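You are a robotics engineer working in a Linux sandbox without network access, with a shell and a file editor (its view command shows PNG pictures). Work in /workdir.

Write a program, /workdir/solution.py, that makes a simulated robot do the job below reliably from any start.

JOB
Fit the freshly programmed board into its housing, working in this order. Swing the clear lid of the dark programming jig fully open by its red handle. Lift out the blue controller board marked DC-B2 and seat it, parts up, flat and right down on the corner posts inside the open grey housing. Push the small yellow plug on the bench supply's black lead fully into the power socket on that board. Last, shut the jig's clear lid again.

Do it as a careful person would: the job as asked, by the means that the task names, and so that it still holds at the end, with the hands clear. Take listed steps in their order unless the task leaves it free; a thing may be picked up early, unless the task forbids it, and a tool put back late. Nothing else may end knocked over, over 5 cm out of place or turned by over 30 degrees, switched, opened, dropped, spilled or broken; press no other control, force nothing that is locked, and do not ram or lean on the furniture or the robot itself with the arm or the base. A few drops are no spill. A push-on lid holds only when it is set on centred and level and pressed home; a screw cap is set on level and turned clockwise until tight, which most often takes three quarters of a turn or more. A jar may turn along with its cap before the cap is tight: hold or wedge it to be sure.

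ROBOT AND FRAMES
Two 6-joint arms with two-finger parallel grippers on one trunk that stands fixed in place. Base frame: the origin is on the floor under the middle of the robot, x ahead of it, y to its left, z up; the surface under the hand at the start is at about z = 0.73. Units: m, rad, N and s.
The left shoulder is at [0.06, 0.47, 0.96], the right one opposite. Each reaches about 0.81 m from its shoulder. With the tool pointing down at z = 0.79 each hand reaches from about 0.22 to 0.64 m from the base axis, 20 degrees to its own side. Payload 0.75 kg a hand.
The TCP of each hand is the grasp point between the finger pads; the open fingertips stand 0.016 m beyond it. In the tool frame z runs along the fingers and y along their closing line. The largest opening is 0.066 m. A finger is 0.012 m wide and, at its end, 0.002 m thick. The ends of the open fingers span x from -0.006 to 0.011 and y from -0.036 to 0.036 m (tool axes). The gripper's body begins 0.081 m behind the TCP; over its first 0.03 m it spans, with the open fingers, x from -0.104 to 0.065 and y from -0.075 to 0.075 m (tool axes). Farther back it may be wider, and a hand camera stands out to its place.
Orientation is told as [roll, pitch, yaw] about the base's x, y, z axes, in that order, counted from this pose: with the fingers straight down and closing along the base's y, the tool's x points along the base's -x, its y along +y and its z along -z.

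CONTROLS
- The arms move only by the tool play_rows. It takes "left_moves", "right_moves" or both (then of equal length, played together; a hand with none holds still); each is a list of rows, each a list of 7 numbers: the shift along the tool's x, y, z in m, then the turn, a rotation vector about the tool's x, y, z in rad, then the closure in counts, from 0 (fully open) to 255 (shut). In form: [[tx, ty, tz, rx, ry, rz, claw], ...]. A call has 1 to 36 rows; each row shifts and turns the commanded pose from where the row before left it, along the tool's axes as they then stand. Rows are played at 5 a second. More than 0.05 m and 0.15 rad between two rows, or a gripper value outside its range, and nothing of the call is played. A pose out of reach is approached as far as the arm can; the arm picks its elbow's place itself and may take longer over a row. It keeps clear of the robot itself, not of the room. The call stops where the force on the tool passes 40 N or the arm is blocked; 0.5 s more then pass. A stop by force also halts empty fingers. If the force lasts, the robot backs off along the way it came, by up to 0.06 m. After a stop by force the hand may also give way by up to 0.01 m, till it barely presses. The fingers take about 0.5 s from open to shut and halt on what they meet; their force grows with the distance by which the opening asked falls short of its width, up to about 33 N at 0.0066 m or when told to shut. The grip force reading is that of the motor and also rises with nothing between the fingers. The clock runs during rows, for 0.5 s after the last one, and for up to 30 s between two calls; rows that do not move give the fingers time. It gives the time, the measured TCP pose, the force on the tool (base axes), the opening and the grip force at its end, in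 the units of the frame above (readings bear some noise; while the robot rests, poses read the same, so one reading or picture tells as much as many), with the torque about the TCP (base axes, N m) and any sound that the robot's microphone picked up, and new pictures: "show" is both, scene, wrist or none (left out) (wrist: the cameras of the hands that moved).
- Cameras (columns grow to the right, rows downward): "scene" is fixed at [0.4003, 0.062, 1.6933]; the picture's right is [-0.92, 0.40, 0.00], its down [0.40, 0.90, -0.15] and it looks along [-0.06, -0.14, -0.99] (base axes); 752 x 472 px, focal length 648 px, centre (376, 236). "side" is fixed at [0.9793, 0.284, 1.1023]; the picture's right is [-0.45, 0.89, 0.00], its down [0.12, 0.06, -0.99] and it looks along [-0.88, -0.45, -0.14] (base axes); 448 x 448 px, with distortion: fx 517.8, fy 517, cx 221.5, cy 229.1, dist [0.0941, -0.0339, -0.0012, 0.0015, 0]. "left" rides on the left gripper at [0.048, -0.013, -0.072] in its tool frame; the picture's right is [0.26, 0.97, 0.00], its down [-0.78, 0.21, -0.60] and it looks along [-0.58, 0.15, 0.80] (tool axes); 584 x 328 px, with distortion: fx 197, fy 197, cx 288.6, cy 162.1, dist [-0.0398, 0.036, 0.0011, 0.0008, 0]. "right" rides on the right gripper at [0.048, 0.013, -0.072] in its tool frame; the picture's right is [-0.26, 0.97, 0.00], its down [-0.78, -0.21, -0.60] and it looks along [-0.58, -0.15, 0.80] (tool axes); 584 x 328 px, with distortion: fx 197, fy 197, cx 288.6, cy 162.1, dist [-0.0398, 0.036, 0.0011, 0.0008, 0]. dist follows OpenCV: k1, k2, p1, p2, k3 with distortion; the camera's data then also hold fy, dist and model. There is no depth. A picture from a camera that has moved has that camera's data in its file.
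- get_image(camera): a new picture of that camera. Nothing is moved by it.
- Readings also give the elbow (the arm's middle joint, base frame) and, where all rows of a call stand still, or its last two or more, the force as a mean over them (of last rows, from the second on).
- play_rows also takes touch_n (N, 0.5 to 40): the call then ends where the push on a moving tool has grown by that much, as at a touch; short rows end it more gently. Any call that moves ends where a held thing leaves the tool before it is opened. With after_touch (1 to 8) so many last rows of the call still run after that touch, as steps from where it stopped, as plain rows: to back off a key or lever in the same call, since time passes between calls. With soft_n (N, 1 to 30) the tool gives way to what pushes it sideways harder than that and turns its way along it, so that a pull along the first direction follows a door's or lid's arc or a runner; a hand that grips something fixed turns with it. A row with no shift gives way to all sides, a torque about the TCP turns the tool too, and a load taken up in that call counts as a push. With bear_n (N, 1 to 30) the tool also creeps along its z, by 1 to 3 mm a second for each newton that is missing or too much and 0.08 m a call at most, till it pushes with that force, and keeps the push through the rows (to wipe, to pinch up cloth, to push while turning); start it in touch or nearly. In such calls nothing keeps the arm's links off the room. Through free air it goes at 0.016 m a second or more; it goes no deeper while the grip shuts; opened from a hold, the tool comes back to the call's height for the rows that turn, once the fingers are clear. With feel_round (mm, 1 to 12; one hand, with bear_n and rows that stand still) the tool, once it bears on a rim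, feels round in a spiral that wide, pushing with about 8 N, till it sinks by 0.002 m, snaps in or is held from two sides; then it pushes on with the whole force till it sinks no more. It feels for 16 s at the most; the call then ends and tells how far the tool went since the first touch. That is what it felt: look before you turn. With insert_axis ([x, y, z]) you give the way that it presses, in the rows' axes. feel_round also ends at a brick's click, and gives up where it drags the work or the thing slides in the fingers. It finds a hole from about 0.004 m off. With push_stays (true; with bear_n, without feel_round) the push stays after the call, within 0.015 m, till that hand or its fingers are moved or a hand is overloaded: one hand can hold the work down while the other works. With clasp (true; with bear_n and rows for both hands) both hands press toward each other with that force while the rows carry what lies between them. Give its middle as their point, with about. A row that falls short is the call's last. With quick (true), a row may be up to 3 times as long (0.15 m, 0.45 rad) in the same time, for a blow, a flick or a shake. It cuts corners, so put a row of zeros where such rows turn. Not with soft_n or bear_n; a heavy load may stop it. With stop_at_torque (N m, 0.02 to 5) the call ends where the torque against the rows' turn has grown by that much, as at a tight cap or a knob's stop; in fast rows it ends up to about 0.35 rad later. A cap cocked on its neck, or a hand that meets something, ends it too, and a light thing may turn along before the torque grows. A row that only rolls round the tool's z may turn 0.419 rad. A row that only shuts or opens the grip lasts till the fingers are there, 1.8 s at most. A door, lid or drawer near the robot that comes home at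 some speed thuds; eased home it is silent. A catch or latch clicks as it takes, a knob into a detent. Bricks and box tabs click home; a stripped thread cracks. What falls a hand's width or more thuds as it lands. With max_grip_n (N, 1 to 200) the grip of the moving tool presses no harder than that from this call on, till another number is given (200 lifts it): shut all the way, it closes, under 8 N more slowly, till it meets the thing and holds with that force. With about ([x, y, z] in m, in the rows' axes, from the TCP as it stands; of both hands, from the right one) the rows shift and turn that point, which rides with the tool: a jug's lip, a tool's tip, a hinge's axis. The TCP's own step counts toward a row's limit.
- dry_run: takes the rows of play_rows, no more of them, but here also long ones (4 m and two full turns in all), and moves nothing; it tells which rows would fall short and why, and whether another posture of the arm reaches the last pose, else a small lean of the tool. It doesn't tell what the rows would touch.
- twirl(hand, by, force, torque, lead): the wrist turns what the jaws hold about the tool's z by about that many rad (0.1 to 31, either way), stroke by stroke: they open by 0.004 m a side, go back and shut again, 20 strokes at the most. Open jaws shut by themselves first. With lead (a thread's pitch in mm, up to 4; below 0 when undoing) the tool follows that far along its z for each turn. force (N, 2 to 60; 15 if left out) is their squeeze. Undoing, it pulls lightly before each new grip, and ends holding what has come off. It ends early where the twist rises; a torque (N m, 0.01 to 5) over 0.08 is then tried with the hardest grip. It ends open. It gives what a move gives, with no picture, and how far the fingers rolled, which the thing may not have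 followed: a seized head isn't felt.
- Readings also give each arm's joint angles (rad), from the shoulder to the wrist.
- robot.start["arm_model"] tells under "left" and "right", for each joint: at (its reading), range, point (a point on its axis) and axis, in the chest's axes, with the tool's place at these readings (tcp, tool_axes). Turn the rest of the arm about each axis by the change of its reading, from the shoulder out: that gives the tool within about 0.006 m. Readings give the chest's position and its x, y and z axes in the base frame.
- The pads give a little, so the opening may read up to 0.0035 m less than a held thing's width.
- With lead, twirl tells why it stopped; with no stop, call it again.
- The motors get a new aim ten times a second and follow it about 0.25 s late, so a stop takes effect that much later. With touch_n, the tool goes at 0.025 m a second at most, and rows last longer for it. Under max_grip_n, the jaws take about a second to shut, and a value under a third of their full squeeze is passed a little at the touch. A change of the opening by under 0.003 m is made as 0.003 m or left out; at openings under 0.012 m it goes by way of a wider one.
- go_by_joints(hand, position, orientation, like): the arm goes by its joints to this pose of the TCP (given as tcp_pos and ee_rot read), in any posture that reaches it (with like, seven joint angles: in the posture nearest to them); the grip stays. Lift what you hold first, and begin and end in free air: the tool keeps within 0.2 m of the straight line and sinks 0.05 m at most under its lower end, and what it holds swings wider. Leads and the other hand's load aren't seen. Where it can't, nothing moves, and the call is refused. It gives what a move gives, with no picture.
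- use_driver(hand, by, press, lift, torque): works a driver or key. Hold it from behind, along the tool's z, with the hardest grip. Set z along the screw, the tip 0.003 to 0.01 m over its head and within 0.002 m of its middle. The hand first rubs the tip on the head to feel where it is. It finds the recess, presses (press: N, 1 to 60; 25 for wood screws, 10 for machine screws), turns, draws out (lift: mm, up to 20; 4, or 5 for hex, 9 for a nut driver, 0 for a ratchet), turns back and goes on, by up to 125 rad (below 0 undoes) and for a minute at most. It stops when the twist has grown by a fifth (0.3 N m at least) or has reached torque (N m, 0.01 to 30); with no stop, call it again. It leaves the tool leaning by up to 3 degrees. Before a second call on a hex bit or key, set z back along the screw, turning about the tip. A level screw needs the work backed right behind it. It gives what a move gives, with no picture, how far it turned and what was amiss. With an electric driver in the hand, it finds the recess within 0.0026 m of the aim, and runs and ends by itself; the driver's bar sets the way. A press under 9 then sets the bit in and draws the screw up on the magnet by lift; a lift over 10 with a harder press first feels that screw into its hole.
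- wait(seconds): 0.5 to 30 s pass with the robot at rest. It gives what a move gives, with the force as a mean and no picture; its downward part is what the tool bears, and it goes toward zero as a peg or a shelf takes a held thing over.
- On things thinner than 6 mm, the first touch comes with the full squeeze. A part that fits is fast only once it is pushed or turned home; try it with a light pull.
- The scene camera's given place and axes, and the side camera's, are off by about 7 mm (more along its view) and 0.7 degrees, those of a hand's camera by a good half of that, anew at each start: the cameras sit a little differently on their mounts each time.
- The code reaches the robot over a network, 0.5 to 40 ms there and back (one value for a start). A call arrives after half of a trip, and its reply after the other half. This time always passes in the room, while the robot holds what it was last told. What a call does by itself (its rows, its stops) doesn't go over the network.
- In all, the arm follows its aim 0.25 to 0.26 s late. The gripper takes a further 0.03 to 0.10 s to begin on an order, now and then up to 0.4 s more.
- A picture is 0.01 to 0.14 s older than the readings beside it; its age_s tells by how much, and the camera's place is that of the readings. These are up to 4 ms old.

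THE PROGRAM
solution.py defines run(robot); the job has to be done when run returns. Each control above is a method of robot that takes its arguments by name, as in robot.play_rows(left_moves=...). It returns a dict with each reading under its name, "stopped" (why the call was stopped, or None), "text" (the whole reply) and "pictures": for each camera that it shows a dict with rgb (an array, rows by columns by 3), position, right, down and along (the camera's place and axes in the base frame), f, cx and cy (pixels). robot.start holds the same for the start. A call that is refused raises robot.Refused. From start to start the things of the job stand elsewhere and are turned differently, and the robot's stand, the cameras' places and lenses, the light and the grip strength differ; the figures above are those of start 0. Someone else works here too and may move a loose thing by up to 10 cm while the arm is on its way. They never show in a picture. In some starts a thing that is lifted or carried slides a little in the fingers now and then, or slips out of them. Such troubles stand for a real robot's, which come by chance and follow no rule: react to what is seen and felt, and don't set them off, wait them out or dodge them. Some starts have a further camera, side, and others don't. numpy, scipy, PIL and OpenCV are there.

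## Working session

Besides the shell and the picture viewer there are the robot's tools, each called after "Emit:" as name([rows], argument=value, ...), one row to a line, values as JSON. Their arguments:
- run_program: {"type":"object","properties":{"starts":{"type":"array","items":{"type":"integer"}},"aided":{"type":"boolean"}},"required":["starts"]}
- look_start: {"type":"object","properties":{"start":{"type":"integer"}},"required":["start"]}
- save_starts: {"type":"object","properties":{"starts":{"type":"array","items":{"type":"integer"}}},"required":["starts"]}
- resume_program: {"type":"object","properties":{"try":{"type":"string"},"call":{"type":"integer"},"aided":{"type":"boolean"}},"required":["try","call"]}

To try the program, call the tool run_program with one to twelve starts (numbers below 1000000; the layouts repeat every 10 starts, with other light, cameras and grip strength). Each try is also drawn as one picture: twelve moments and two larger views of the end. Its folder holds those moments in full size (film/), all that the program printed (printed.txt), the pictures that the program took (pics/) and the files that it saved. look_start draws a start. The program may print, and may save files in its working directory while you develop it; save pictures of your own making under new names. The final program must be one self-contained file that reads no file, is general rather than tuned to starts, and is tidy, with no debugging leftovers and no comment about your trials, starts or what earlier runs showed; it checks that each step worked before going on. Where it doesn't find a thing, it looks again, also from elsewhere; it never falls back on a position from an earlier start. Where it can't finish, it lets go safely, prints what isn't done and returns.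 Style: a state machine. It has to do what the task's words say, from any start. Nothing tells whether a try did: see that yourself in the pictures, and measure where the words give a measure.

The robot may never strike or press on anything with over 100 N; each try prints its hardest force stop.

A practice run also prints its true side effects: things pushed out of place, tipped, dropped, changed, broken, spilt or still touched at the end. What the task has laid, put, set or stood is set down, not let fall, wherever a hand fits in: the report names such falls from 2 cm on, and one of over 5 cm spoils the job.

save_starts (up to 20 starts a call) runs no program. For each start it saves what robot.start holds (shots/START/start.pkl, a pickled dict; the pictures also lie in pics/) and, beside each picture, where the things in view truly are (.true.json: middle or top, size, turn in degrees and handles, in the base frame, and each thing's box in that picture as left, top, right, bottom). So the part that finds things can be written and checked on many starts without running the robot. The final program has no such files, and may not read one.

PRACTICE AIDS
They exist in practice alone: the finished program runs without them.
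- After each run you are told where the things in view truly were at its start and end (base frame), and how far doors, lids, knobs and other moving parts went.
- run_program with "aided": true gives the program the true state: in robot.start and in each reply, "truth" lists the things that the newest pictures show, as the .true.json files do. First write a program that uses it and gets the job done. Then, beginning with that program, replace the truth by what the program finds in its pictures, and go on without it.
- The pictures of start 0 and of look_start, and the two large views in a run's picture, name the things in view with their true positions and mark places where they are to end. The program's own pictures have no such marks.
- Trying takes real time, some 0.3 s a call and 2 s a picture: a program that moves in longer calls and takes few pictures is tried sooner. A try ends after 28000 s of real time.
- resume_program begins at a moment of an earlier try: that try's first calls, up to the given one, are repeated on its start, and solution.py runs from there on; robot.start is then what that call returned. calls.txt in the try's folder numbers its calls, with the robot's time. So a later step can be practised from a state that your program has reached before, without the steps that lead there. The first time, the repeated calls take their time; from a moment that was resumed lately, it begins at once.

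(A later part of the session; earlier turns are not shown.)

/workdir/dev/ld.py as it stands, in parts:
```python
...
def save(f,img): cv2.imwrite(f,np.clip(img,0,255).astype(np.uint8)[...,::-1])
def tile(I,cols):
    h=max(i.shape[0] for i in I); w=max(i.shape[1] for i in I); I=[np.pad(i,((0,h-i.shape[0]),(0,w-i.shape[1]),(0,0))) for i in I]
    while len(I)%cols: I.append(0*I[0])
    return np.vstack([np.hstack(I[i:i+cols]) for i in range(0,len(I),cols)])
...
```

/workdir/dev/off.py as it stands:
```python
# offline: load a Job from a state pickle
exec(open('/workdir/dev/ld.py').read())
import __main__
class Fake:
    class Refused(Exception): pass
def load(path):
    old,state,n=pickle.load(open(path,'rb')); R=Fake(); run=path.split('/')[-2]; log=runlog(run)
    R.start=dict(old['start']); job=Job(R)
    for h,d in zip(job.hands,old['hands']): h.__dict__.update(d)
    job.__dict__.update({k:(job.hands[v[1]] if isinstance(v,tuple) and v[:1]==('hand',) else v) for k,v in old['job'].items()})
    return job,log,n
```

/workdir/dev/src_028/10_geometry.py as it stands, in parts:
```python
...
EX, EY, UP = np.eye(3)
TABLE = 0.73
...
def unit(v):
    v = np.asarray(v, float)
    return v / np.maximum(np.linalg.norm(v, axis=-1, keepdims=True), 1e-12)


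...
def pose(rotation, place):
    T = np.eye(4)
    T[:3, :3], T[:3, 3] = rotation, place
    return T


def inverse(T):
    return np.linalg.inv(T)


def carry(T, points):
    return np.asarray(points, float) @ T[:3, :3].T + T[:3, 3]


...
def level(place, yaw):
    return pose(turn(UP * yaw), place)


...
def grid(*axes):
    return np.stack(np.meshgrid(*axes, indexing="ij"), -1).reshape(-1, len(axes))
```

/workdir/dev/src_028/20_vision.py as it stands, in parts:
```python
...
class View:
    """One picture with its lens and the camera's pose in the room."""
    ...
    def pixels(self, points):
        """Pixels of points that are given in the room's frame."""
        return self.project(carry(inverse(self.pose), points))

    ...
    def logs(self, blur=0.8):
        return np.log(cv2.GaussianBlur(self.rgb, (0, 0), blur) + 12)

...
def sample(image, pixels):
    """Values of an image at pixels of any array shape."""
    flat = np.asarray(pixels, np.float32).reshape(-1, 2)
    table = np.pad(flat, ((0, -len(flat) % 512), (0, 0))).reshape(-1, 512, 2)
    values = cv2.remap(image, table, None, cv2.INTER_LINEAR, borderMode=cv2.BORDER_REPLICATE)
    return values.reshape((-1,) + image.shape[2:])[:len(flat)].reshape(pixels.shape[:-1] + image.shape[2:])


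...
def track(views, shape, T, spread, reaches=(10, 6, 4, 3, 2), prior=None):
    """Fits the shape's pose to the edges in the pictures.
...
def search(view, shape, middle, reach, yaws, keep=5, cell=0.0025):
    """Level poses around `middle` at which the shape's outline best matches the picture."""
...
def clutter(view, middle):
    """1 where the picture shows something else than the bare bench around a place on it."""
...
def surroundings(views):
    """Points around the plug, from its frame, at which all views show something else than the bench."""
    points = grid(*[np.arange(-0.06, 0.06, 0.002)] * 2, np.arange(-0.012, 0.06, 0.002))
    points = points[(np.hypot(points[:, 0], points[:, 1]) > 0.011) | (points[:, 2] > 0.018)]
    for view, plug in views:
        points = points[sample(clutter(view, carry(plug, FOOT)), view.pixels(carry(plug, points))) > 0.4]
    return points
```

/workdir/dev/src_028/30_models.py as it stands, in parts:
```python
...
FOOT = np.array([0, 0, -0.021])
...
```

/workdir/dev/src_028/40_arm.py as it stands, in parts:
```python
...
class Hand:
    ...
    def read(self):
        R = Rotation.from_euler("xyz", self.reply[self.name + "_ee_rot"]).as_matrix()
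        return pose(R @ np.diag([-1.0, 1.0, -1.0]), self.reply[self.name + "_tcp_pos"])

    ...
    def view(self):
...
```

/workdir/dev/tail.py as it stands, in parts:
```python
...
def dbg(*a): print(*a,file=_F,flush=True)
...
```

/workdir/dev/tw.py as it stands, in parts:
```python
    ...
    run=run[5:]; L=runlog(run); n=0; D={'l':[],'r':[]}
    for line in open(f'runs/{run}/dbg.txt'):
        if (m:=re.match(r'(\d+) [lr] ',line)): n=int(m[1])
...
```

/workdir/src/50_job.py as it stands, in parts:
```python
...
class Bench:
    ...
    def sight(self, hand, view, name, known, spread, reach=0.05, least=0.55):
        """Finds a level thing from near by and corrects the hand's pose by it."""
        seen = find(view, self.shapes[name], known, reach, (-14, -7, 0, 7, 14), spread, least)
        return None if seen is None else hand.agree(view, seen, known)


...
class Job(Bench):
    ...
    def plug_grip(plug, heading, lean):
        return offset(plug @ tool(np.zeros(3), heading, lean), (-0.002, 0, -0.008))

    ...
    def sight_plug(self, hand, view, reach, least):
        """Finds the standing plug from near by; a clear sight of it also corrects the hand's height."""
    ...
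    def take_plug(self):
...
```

View /workdir/view/b.png

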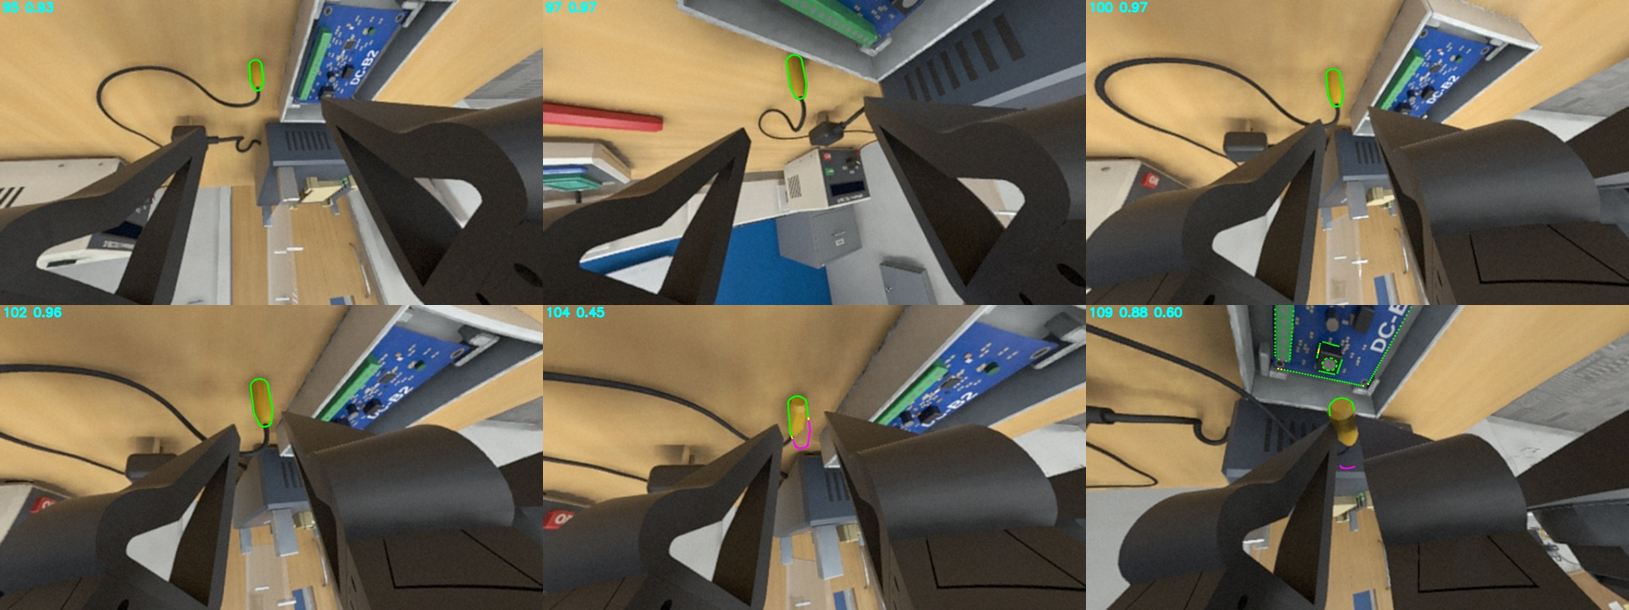

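View /workdir/view/a.png

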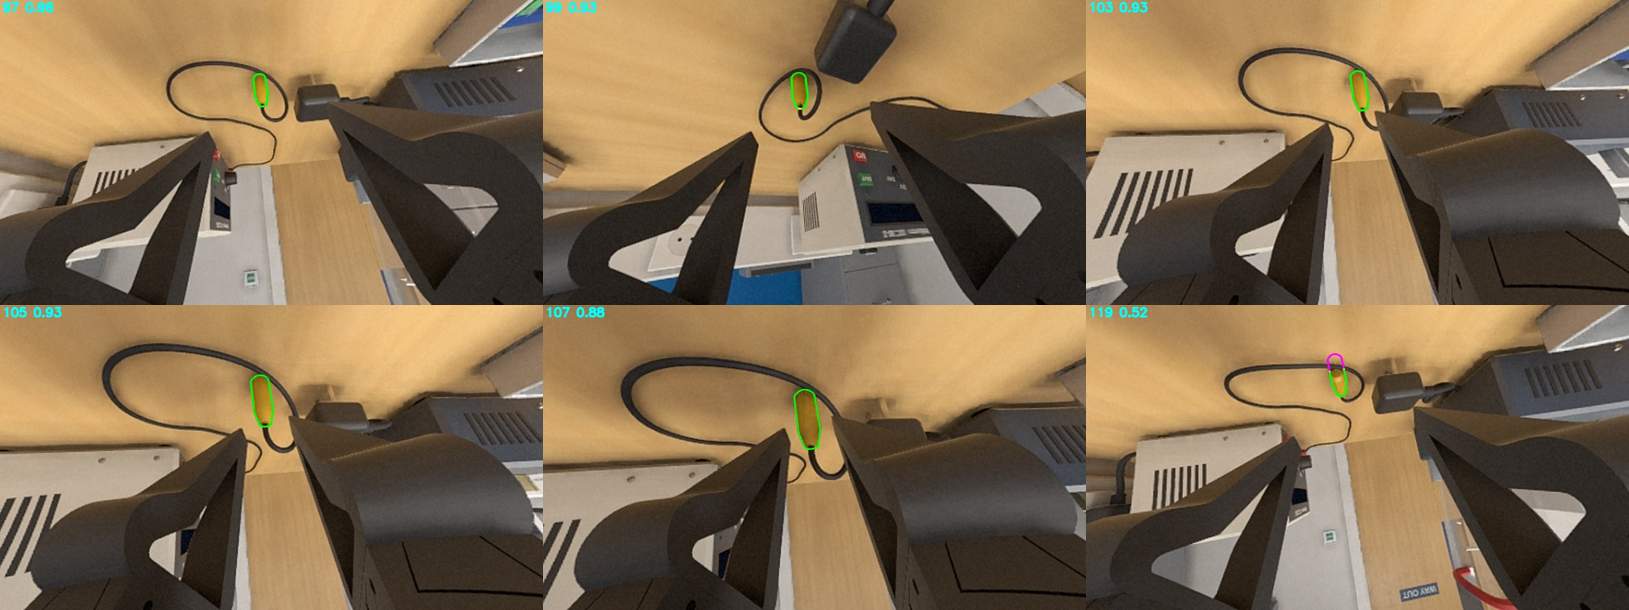

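```bash
cd /workdir; cat > dev/pv.py <<'E'
# replay take_plug's looks offline: returns job, views
exec(open('/workdir/dev/off.py').read())
def plug_views(run,k=0):
    fs=sorted(glob.glob(f'/workdir/runs/{run}/st_*_take_plug.pkl'),key=lambda s:int(s.split('st_')[-1].split('_')[0]))
    job,log,n=load(fs[k]); raw=pickle.load(open(f'/workdir/runs/{run}/log.pkl','rb'))['log']
    scene=[r for m,c,kw,r in raw if m<=n and c=='get_image' and kw['camera']=='scene'][-1]
    views=[(View(scene['pictures']['scene']),job.plug)]
    shots=[m for m,c,kw,r in raw if m>n and c=='get_image']
    hand=job.hands[1]; out=[]
    class R:
        def get_image(s,camera): return hand.reply
    hand.robot=R()
    for i,m in enumerate(shots[:6]):
        hand.reply=log[m]
        if 'right' not in log[m]['pictures']: break
        v=hand.view(); v.n=m
        if i==0: job.sight(hand,v,'housing',job.housing,job.ROUGH)
        elif job.sight_plug(hand,v,[0,.13,.04,.09,.06,.04][i],0.5): out.append((v,job.plug))
    return job,views+out
E
cat > /tmp/t.py <<'E'
exec(open('dev/pv.py').read())
rows=[]
for run in sys.argv[1:]:
    job,views=plug_views(run); print(run,len(views)); I=[]
    things=surroundings(views[:3])
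    for v,p in views[:3]:
        c=v.pixels(p[:3,3]); w=int(np.linalg.norm(v.pixels(p[:3,3]+0.06*v.pose[:3,0])-c)); x,y=c.astype(int)
        im=v.rgb.copy(); cl=clutter(v,carry(p,FOOT))>0.4; im[cl]=im[cl]*.6+[0,0,100]
        im=np.pad(im,((300,300),(300,300),(0,0)))[300+y-w:300+y+w,300+x-w:300+x+w]; I.append(cv2.resize(im,(300,300)))
    top=np.full((300,300,3),255,np.float32)
    for q in things[np.argsort(things[:,2])]:
        h=(q[2]+.012)/.072; cv2.circle(top,(int(150-q[1]*2500),int(150-q[0]*2500)),2,(255*h,200*(1-abs(2*h-1)),255*(1-h)),-1)
    rows+=I+[top]
save('view/a.png',tile(rows,4))
E
python3 /tmp/t.py 029_start80 029_start85 029_start83 029_start72
```

```text
029_start80 5
029_start85 6
029_start83 6
029_start72 6
```

View /workdir/view/a.png

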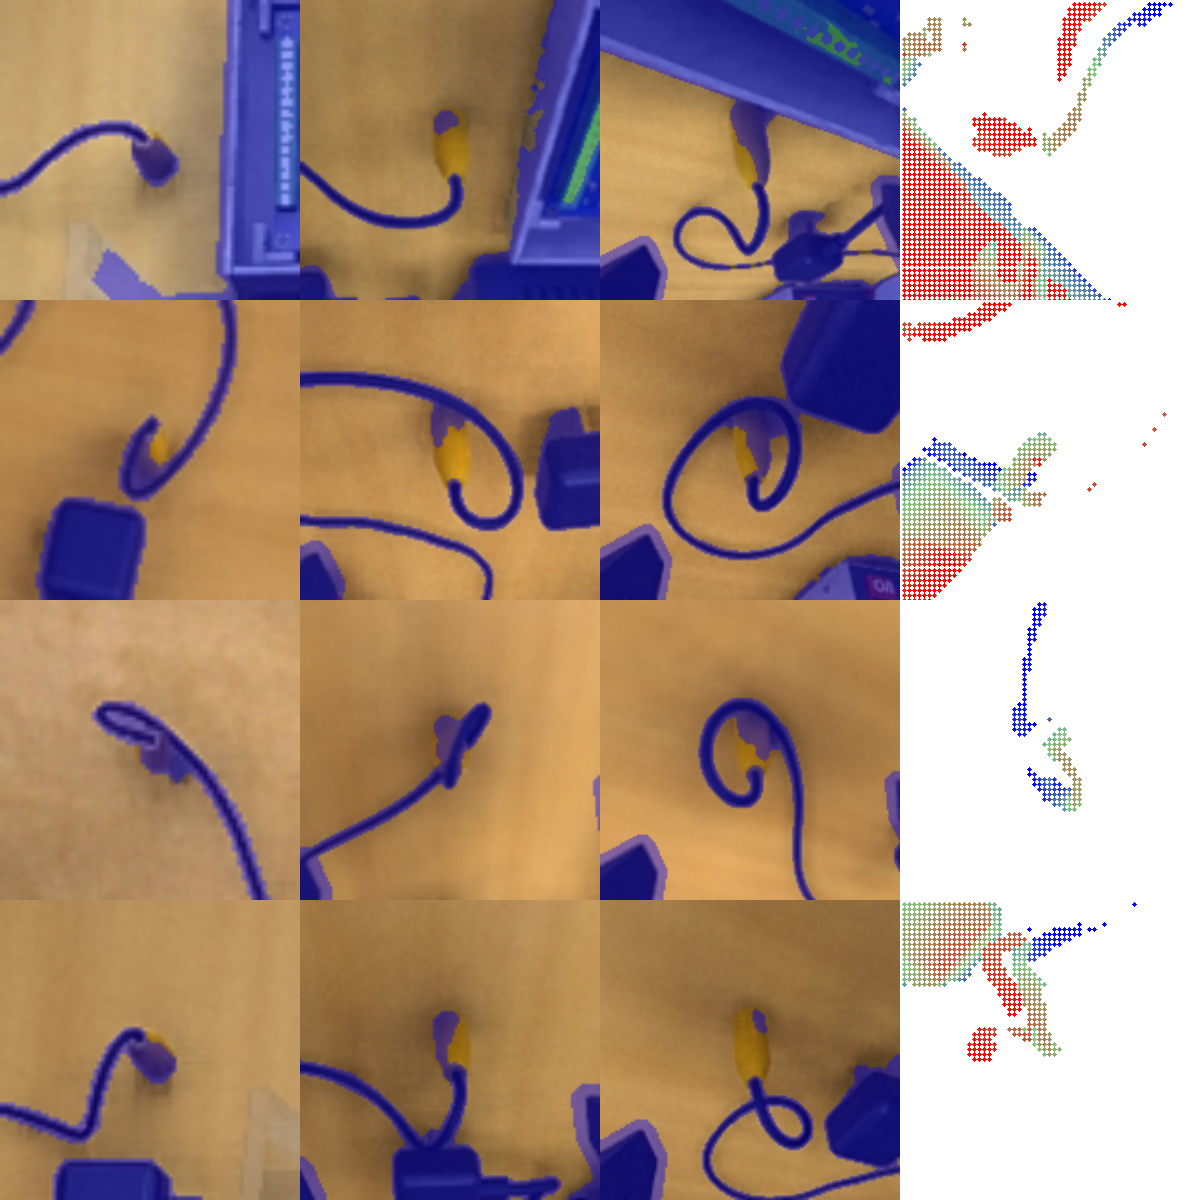

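```bash
cd /workdir
cat > dev/lead.py <<'E'
def darkness(view, plug):
    """Near 1 on thin dark lines, about half that on dark things and behind the fingers, 0 on the bench."""
    light = view.logs(0.6).mean(2)
    width = 0.004 * view.focal[0] / np.linalg.norm(plug[:3, 3] - view.pose[:3, 3])
    around = view.pixels(carry(plug, grid(*[np.linspace(-0.07, 0.07, 15)] * 2, [0])))
    dark = np.clip(np.percentile(sample(light, around), 75) - light - 0.3, 0, 0.6) / 0.6
    thin = np.clip(ndimage.grey_closing(light, int(2 * width) | 1) - light, 0, 0.6) / 0.6
    return cv2.GaussianBlur(np.where(view.free > 0, 0.5 * dark + 0.5 * thin * dark, 0.4), (0, 0), 0.3 * width).astype(np.float32)


def trace_lead(views, length=0.12, step=0.003):
    """The smooth line from the plug's tail that best follows the lead in all views, in the plug's frame."""
    maps = [(view, plug, darkness(view, plug)) for view, plug in views]
    bends = grid(*[[-0.25, 0, 0.25]] * 3)
    lines, ways, scores = TAIL[None, None], UP[None], np.zeros(1)
    for _ in range(int(length / step)):
        new = unit(ways[:, None] + bends)
        points = lines[:, -1:] + step * new
        seen = np.mean([np.log(0.1 + sample(dark, view.pixels(carry(plug, points)))) for view, plug, dark in maps], 0)
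        total = scores[:, None] + seen - 2 * np.sum((new - ways[:, None]) ** 2, 2)
        total[carry(views[-1][1], points)[..., 2] < TABLE - 0.002] = -np.inf
        order = np.argsort(-total, axis=None)
        cells = np.c_[points.reshape(-1, 3) / 0.0015, new.reshape(-1, 3) / 0.3][order].round()
        keep = order[np.sort(np.unique(cells, axis=0, return_index=True)[1])[:300]]
        parent, child = np.unravel_index(keep, total.shape)
        lines = np.concatenate([lines[parent], points[parent, child, None]], 1)
        ways, scores = new[parent, child], total[parent, child]
    return lines[0], scores[0]
TAIL=np.array([0,0,0.015])
E
cat > /tmp/t.py <<'E'
exec(open('dev/pv.py').read()); exec(open('dev/lead.py').read()); import time
rows=[]; N=int(sys.argv[1])
for run in sys.argv[2:]:
    job,views=plug_views(run); I=[]; t0=time.time()
    line,sc=trace_lead(views[N:3]); print(run,len(views),f'{sc:.1f} {time.time()-t0:.1f}s')
    for v,p in (views+views)[:4]:
        c=v.pixels(p[:3,3]); w=int(np.linalg.norm(v.pixels(p[:3,3]+0.06*v.pose[:3,0])-c)); x,y=c.astype(int)
        im=np.pad(v.rgb,((300,300),(300,300),(0,0)))[300+y-w:300+y+w,300+x-w:300+x+w]; im=cv2.resize(im,(200,200))
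        for q in (v.pixels(carry(p,line))-[x-w,y-w]+.5)*100/w: cv2.circle(im,tuple(int(a) for a in q),1,(0,255,255),-1)
        I.append(im)
    rows+=I
save('view/a.png',tile(rows,8))
E
python3 /tmp/t.py 1 029_start80 028_start0 025_start61 029_start72 029_start83 025_start53 028_start4 029_start85 025_start65 029_start86 029_start77 028_start78 025_start59 025_start54
```

```text
029_start80 5 -13.3 0.5s
028_start0 6 -12.8 0.5s
025_start61 5 -8.8 0.5s
029_start72 6 -6.3 0.4s
029_start83 6 -3.2 0.5s
025_start53 6 -4.3 0.4s
028_start4 6 -9.7 0.5s
029_start85 6 -5.9 0.5s
025_start65 6 -9.0 0.5s
029_start86 6 -13.7 0.5s
029_start77 6 -9.3 0.5s
028_start78 6 -9.5 0.5s
025_start59 6 -8.8 0.5s
025_start54 6 -9.7 0.5s
```

View /workdir/view/a.png

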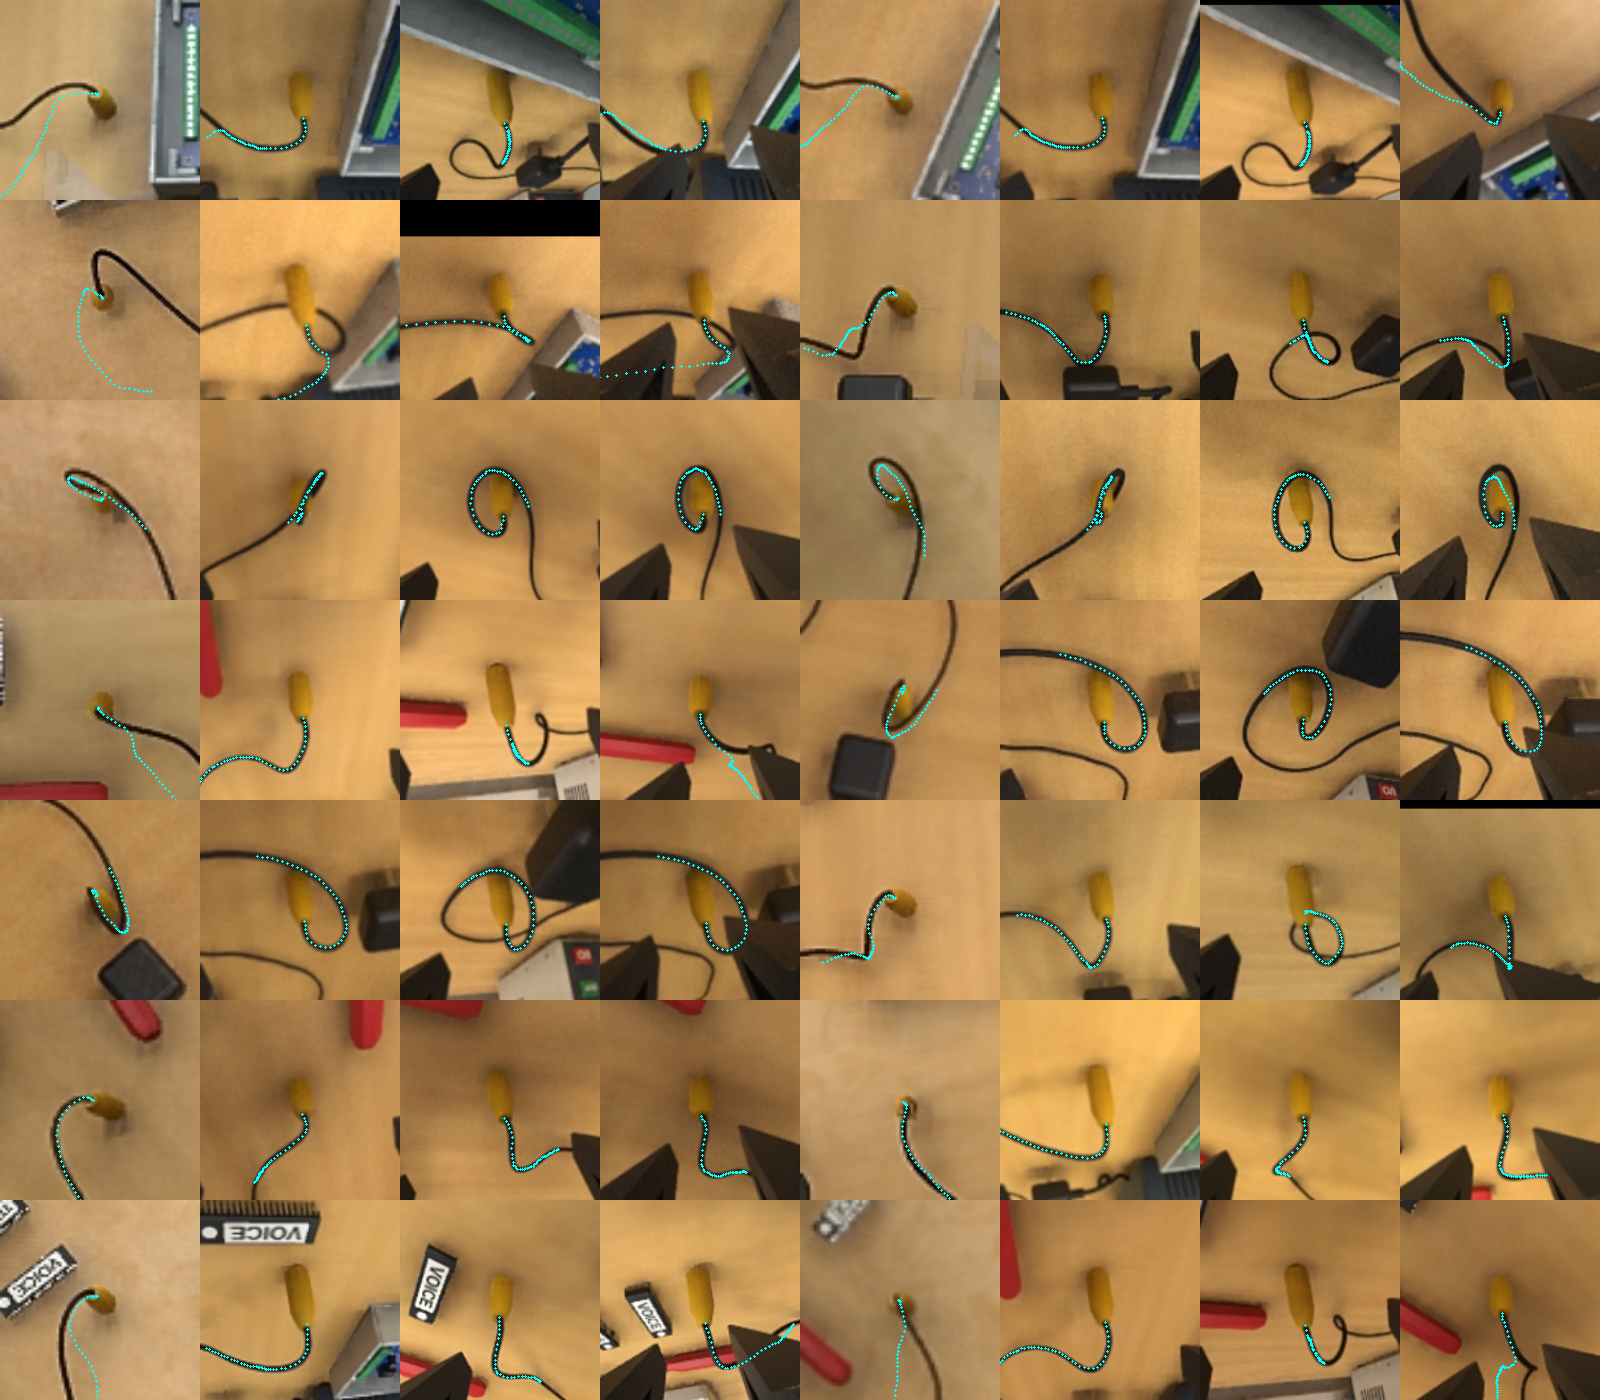

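```bash
cd /workdir; python3 /tmp/t.py 0 029_start80 028_start0 025_start61 029_start72 029_start83 025_start53 028_start4 029_start85 025_start65 029_start86 029_start77 028_start78 025_start59 025_start54 | tr '\n' ';'
```

```text
029_start80 5 -20.0 0.5s;028_start0 6 -20.2 0.5s;025_start61 5 -14.2 0.5s;029_start72 6 -9.4 0.5s;029_start83 6 -10.8 0.5s;025_start53 6 -12.0 0.4s;028_start4 6 -16.2 0.5s;029_start85 6 -19.7 0.5s;025_start65 6 -12.8 0.5s;029_start86 6 -15.2 0.4s;029_start77 6 -10.3 0.5s;028_start78 6 -10.6 0.5s;025_start59 6 -22.3 0.5s;025_start54 6 -18.3 0.5s;
```

View /workdir/view/a.png

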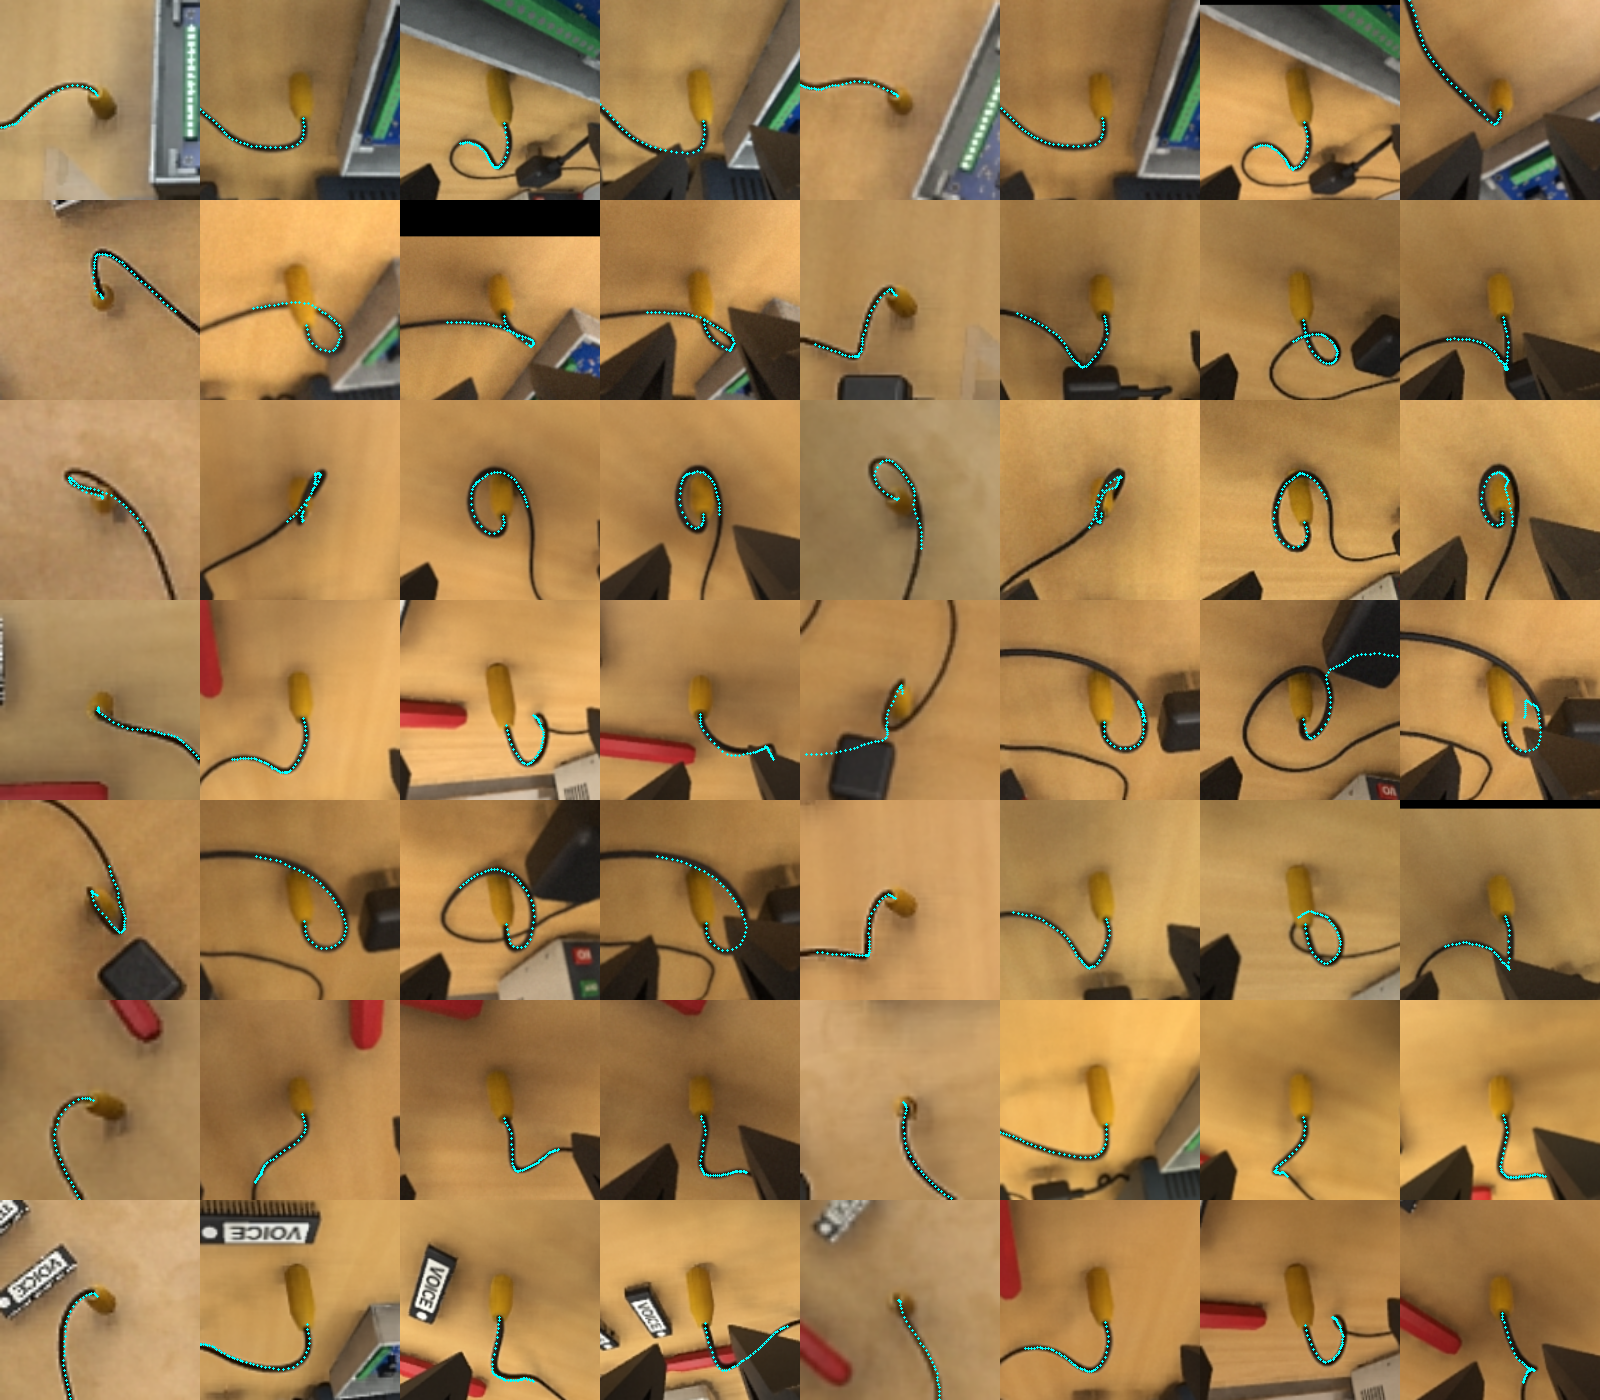

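```bash
cd /workdir; cat >> dev/lead.py <<'E'
def finger_gap(points, opening):
    """How far points in the tool's frame stay from the fingers as they come in along themselves."""
    x, y, back = points[:, 0], abs(points[:, 1]), 0.016 - points[:, 2]
    out = np.array([-back, x - 0.008 - 0.22 * back, -x - 0.001 - 0.37 * back, opening / 2 - y, y - opening / 2 - 0.001 - 0.4 * back])
    return np.linalg.norm(np.maximum(out, 0), axis=0) + np.minimum(out.max(0), 0)
E
cat > /tmp/t.py <<'E'
exec(open('dev/pv.py').read()); exec(open('dev/lead.py').read()); import time,re
L={}
runs=[r.split('/')[1] for r in sorted(glob.glob('runs/02[3589]_*')) if glob.glob(r+'/st_*_take_plug.pkl')]
for run in sorted(runs,key=lambda r:r[-1]):
    try: job,views=plug_views(run)
    except Exception as e: print(run,'?',repr(e)[:50]); continue
    if len(views)<3: print(run,len(views)); continue
    v,p=views[0]; l0,s0=trace_lead(views[:3])
    T,m=track([v],job.shapes['plug'],p,[.004,.004,.0005,.01,.01,.001],(3,2,2)); l1,s1=trace_lead([(v,level(T[:3,3],0))]+views[1:3])
    txt=open(f'runs/{run}/dbg.txt').read(); c=re.search(r'== take_plug.*?choice \[np.float64\(([-\d.]+)\), (\d+)\]',txt,re.S); h,le=float(c[1]),int(c[2])
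    gap=lambda l,h,le,o=.026: finger_gap(carry(inverse(job.plug_grip(np.eye(4),h,le)),l),o).min()*1e3-1.5
    L[run]=(l1,views[2][1],h,le)
    print(run[:3],run[9:].rjust(2),f'{s0:.0f} -> {s1:.0f} m{m:.2f} d{np.linalg.norm(T[:3,3]-p[:3,3])*1e3:.1f}',*[(l1[i]*1e3).round().astype(int) for i in(6,12,20,30)],f'grip {h:.0f},{le} gap {gap(l1,h,le):.1f}')
pickle.dump(L,open('/tmp/leads.pkl','wb'))
E
python3 /tmp/t.py | sed 's/\[ */[/g; s/  */ /g'
```

```text
023 50 -14 -> -10 m0.93 d2.9 [4 -2 31] [18 -11 35] [35 -18 21] [50 -30 -2] grip -51,5 gap 6.2
028 0 -20 -> -17 m0.85 d1.5 [3 -1 32] [16 -11 35] [35 -19 22] [49 -31 -1] grip 118,5 gap 1.2
029 80 -20 -> -15 m0.92 d1.7 [4 -1 31] [17 -11 34] [36 -18 21] [50 -31 -2] grip 77,30 gap -9.3
025 61 -14 -> -12 m0.92 d3.2 [-4 2 31] [-11 15 26] [-5 23 5] [17 19 -13] grip 86,24 gap 4.1
023 52 -11 -> -8 m0.85 d2.0 [4 2 32] [20 8 33] [35 13 16] [43 2 -9] grip 42,12 gap 6.7
028 72 -10 -> -8 m0.81 d1.5 [4 2 32] [20 8 33] [35 13 16] [43 1 -10] grip 53,12 gap 3.5
029 72 -9 -> -8 m0.84 d1.3 [4 2 32] [20 7 33] [35 13 16] [43 1 -10] grip 33,18 gap 9.3
023 53 -10 -> -8 m0.72 d2.1 [-4 -8 29] [-19 -12 22] [-20 -3 1] [-4 5 -22] grip 20,12 gap 4.3
025 53 -12 -> -10 m0.73 d1.9 [-2 -7 30] [-17 -11 25] [-19 -3 4] [-1 6 -17] grip 20,5 gap 4.5
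028 33 -11 -> -8 m0.78 d2.8 [-2 -4 31] [-15 -11 26] [-20 -4 5] [-2 8 -14] grip 38,5 gap 1.0
029 83 -11 -> -7 m0.76 d5.2 [-2 -6 31] [-16 -11 26] [-20 -5 4] [-4 7 -17] grip 10,12 gap 2.6
023 54 -19 -> -16 m0.81 d2.0 [4 2 32] [20 7 36] [38 14 22] [58 13 0] grip 6,12 gap 9.2
025 54 -18 -> -17 m0.82 d1.6 [4 2 32] [20 8 34] [39 14 21] [58 13 -1] grip 6,12 gap 8.9
028 4 -16 -> -13 m0.87 d1.8 [4 2 32] [19 7 36] [38 14 22] [57 13 -1] grip -23,12 gap 1.1
025 65 -13 -> -9 m0.64 d3.2 [-2 3 32] [-10 16 28] [-16 18 6] [-9 -1 -15] grip 57,36 gap -1.0
029 85 -20 -> -22 m0.73 d3.3 [0 8 28] [-13 17 26] [-14 21 3] [-2 37 -19] grip 70,36 gap 9.5
023 56 -16 -> -14 m0.89 d3.0 [5 2 31] [21 8 31] [34 10 12] [41 -6 -11] grip 7,12 gap 9.1
025 66 -16 -> -13 m0.85 d3.5 [6 2 32] [21 7 32] [34 10 12] [41 -4 -12] grip 15,12 gap 11.1
029 86 -15 -> -13 m0.88 d2.1 [4 1 32] [20 7 33] [34 10 15] [40 -4 -10] grip 26,18 gap 9.8
023 57 -13 -> -14 m0.88 d0.5 [2 1 32] [16 -7 38] [37 -6 27] [58 2 8] grip -3,12 gap 6.6
028 77 -20 -> -20 m0.84 d0.4 [2 -1 32] [17 -8 36] [35 -11 21] [57 3 8] grip 7,12 gap 3.5
029 77 -10 -> -10 m0.85 d0.4 [3 0 32] [17 -7 37] [38 -5 26] [59 3 7] grip -3,12 gap 6.6
023 58 -10 -> -10 m0.97 d3.0 [3 -5 31] [12 -19 34] [30 -30 23] [51 -33 2] grip -36,12 gap 6.1
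028 78 -11 -> -10 m0.89 d2.5 [3 -4 32] [11 -19 34] [29 -29 23] [53 -34 5] grip -38,12 gap 6.6
023 59 -22 -> -15 m0.84 d3.2 [4 -2 32] [18 -9 37] [39 -11 27] [64 -8 10] grip -35,36 gap 10.8
025 59 -22 -> -16 m0.85 d3.0 [4 -2 32] [18 -9 38] [39 -11 27] [64 -8 10] grip -45,36 gap 10.5
```

```bash
cd /workdir; cat > /tmp/t.py <<'E'
exec(open('dev/pv.py').read()); exec(open('dev/lead.py').read()); import time
rows=[]
for run in sys.argv[1:]:
    job,views=plug_views(run); v,p=views[0]
    T,m=track([v],job.shapes['plug'],p,[.004,.004,.0005,.01,.01,.001],(3,2,2)); views[0]=(v,level(T[:3,3],0))
    for use in (views[:3],views[1:5]):
        line,sc=trace_lead(use); print(run,f'{sc:.1f}',*[(line[i]*1e3).round().astype(int) for i in(6,12,20,30)])
        for v,p in views[:5]:
            c=v.pixels(p[:3,3]); w=int(np.linalg.norm(v.pixels(p[:3,3]+0.05*v.pose[:3,0])-c)); x,y=c.astype(int)
            im=v.rgb if use is not None and len(use)==3 else np.dstack([darkness(v,p)*255]*3)
            im=np.pad(im,((300,300),(300,300),(0,0)))[300+y-w:300+y+w,300+x-w:300+x+w]; im=cv2.resize(im,(260,260))
            for q in (v.pixels(carry(p,line))-[x-w,y-w]+.5)*130/w: cv2.circle(im,tuple(int(a) for a in q),1,(0,255,255) if len(use)==3 else (255,0,0),-1)
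            rows.append(im)
save('view/a.png',tile(rows,5))
E
python3 /tmp/t.py 029_start85 025_start65
```

```text
029_start85 -22.3 [ 0  8 28] [-13  17  26] [-14  21   3] [ -2  37 -19]
029_start85 -9.4 [-2  2 32] [-11  14  32] [-15  19  10] [-12   1 -13]
025_start65 -9.4 [-2  3 32] [-10  16  28] [-16  18   6] [ -9  -1 -15]
025_start65 -11.6 [-1  3 31] [-11  16  29] [-16  18   7] [-10  -1 -14]
```

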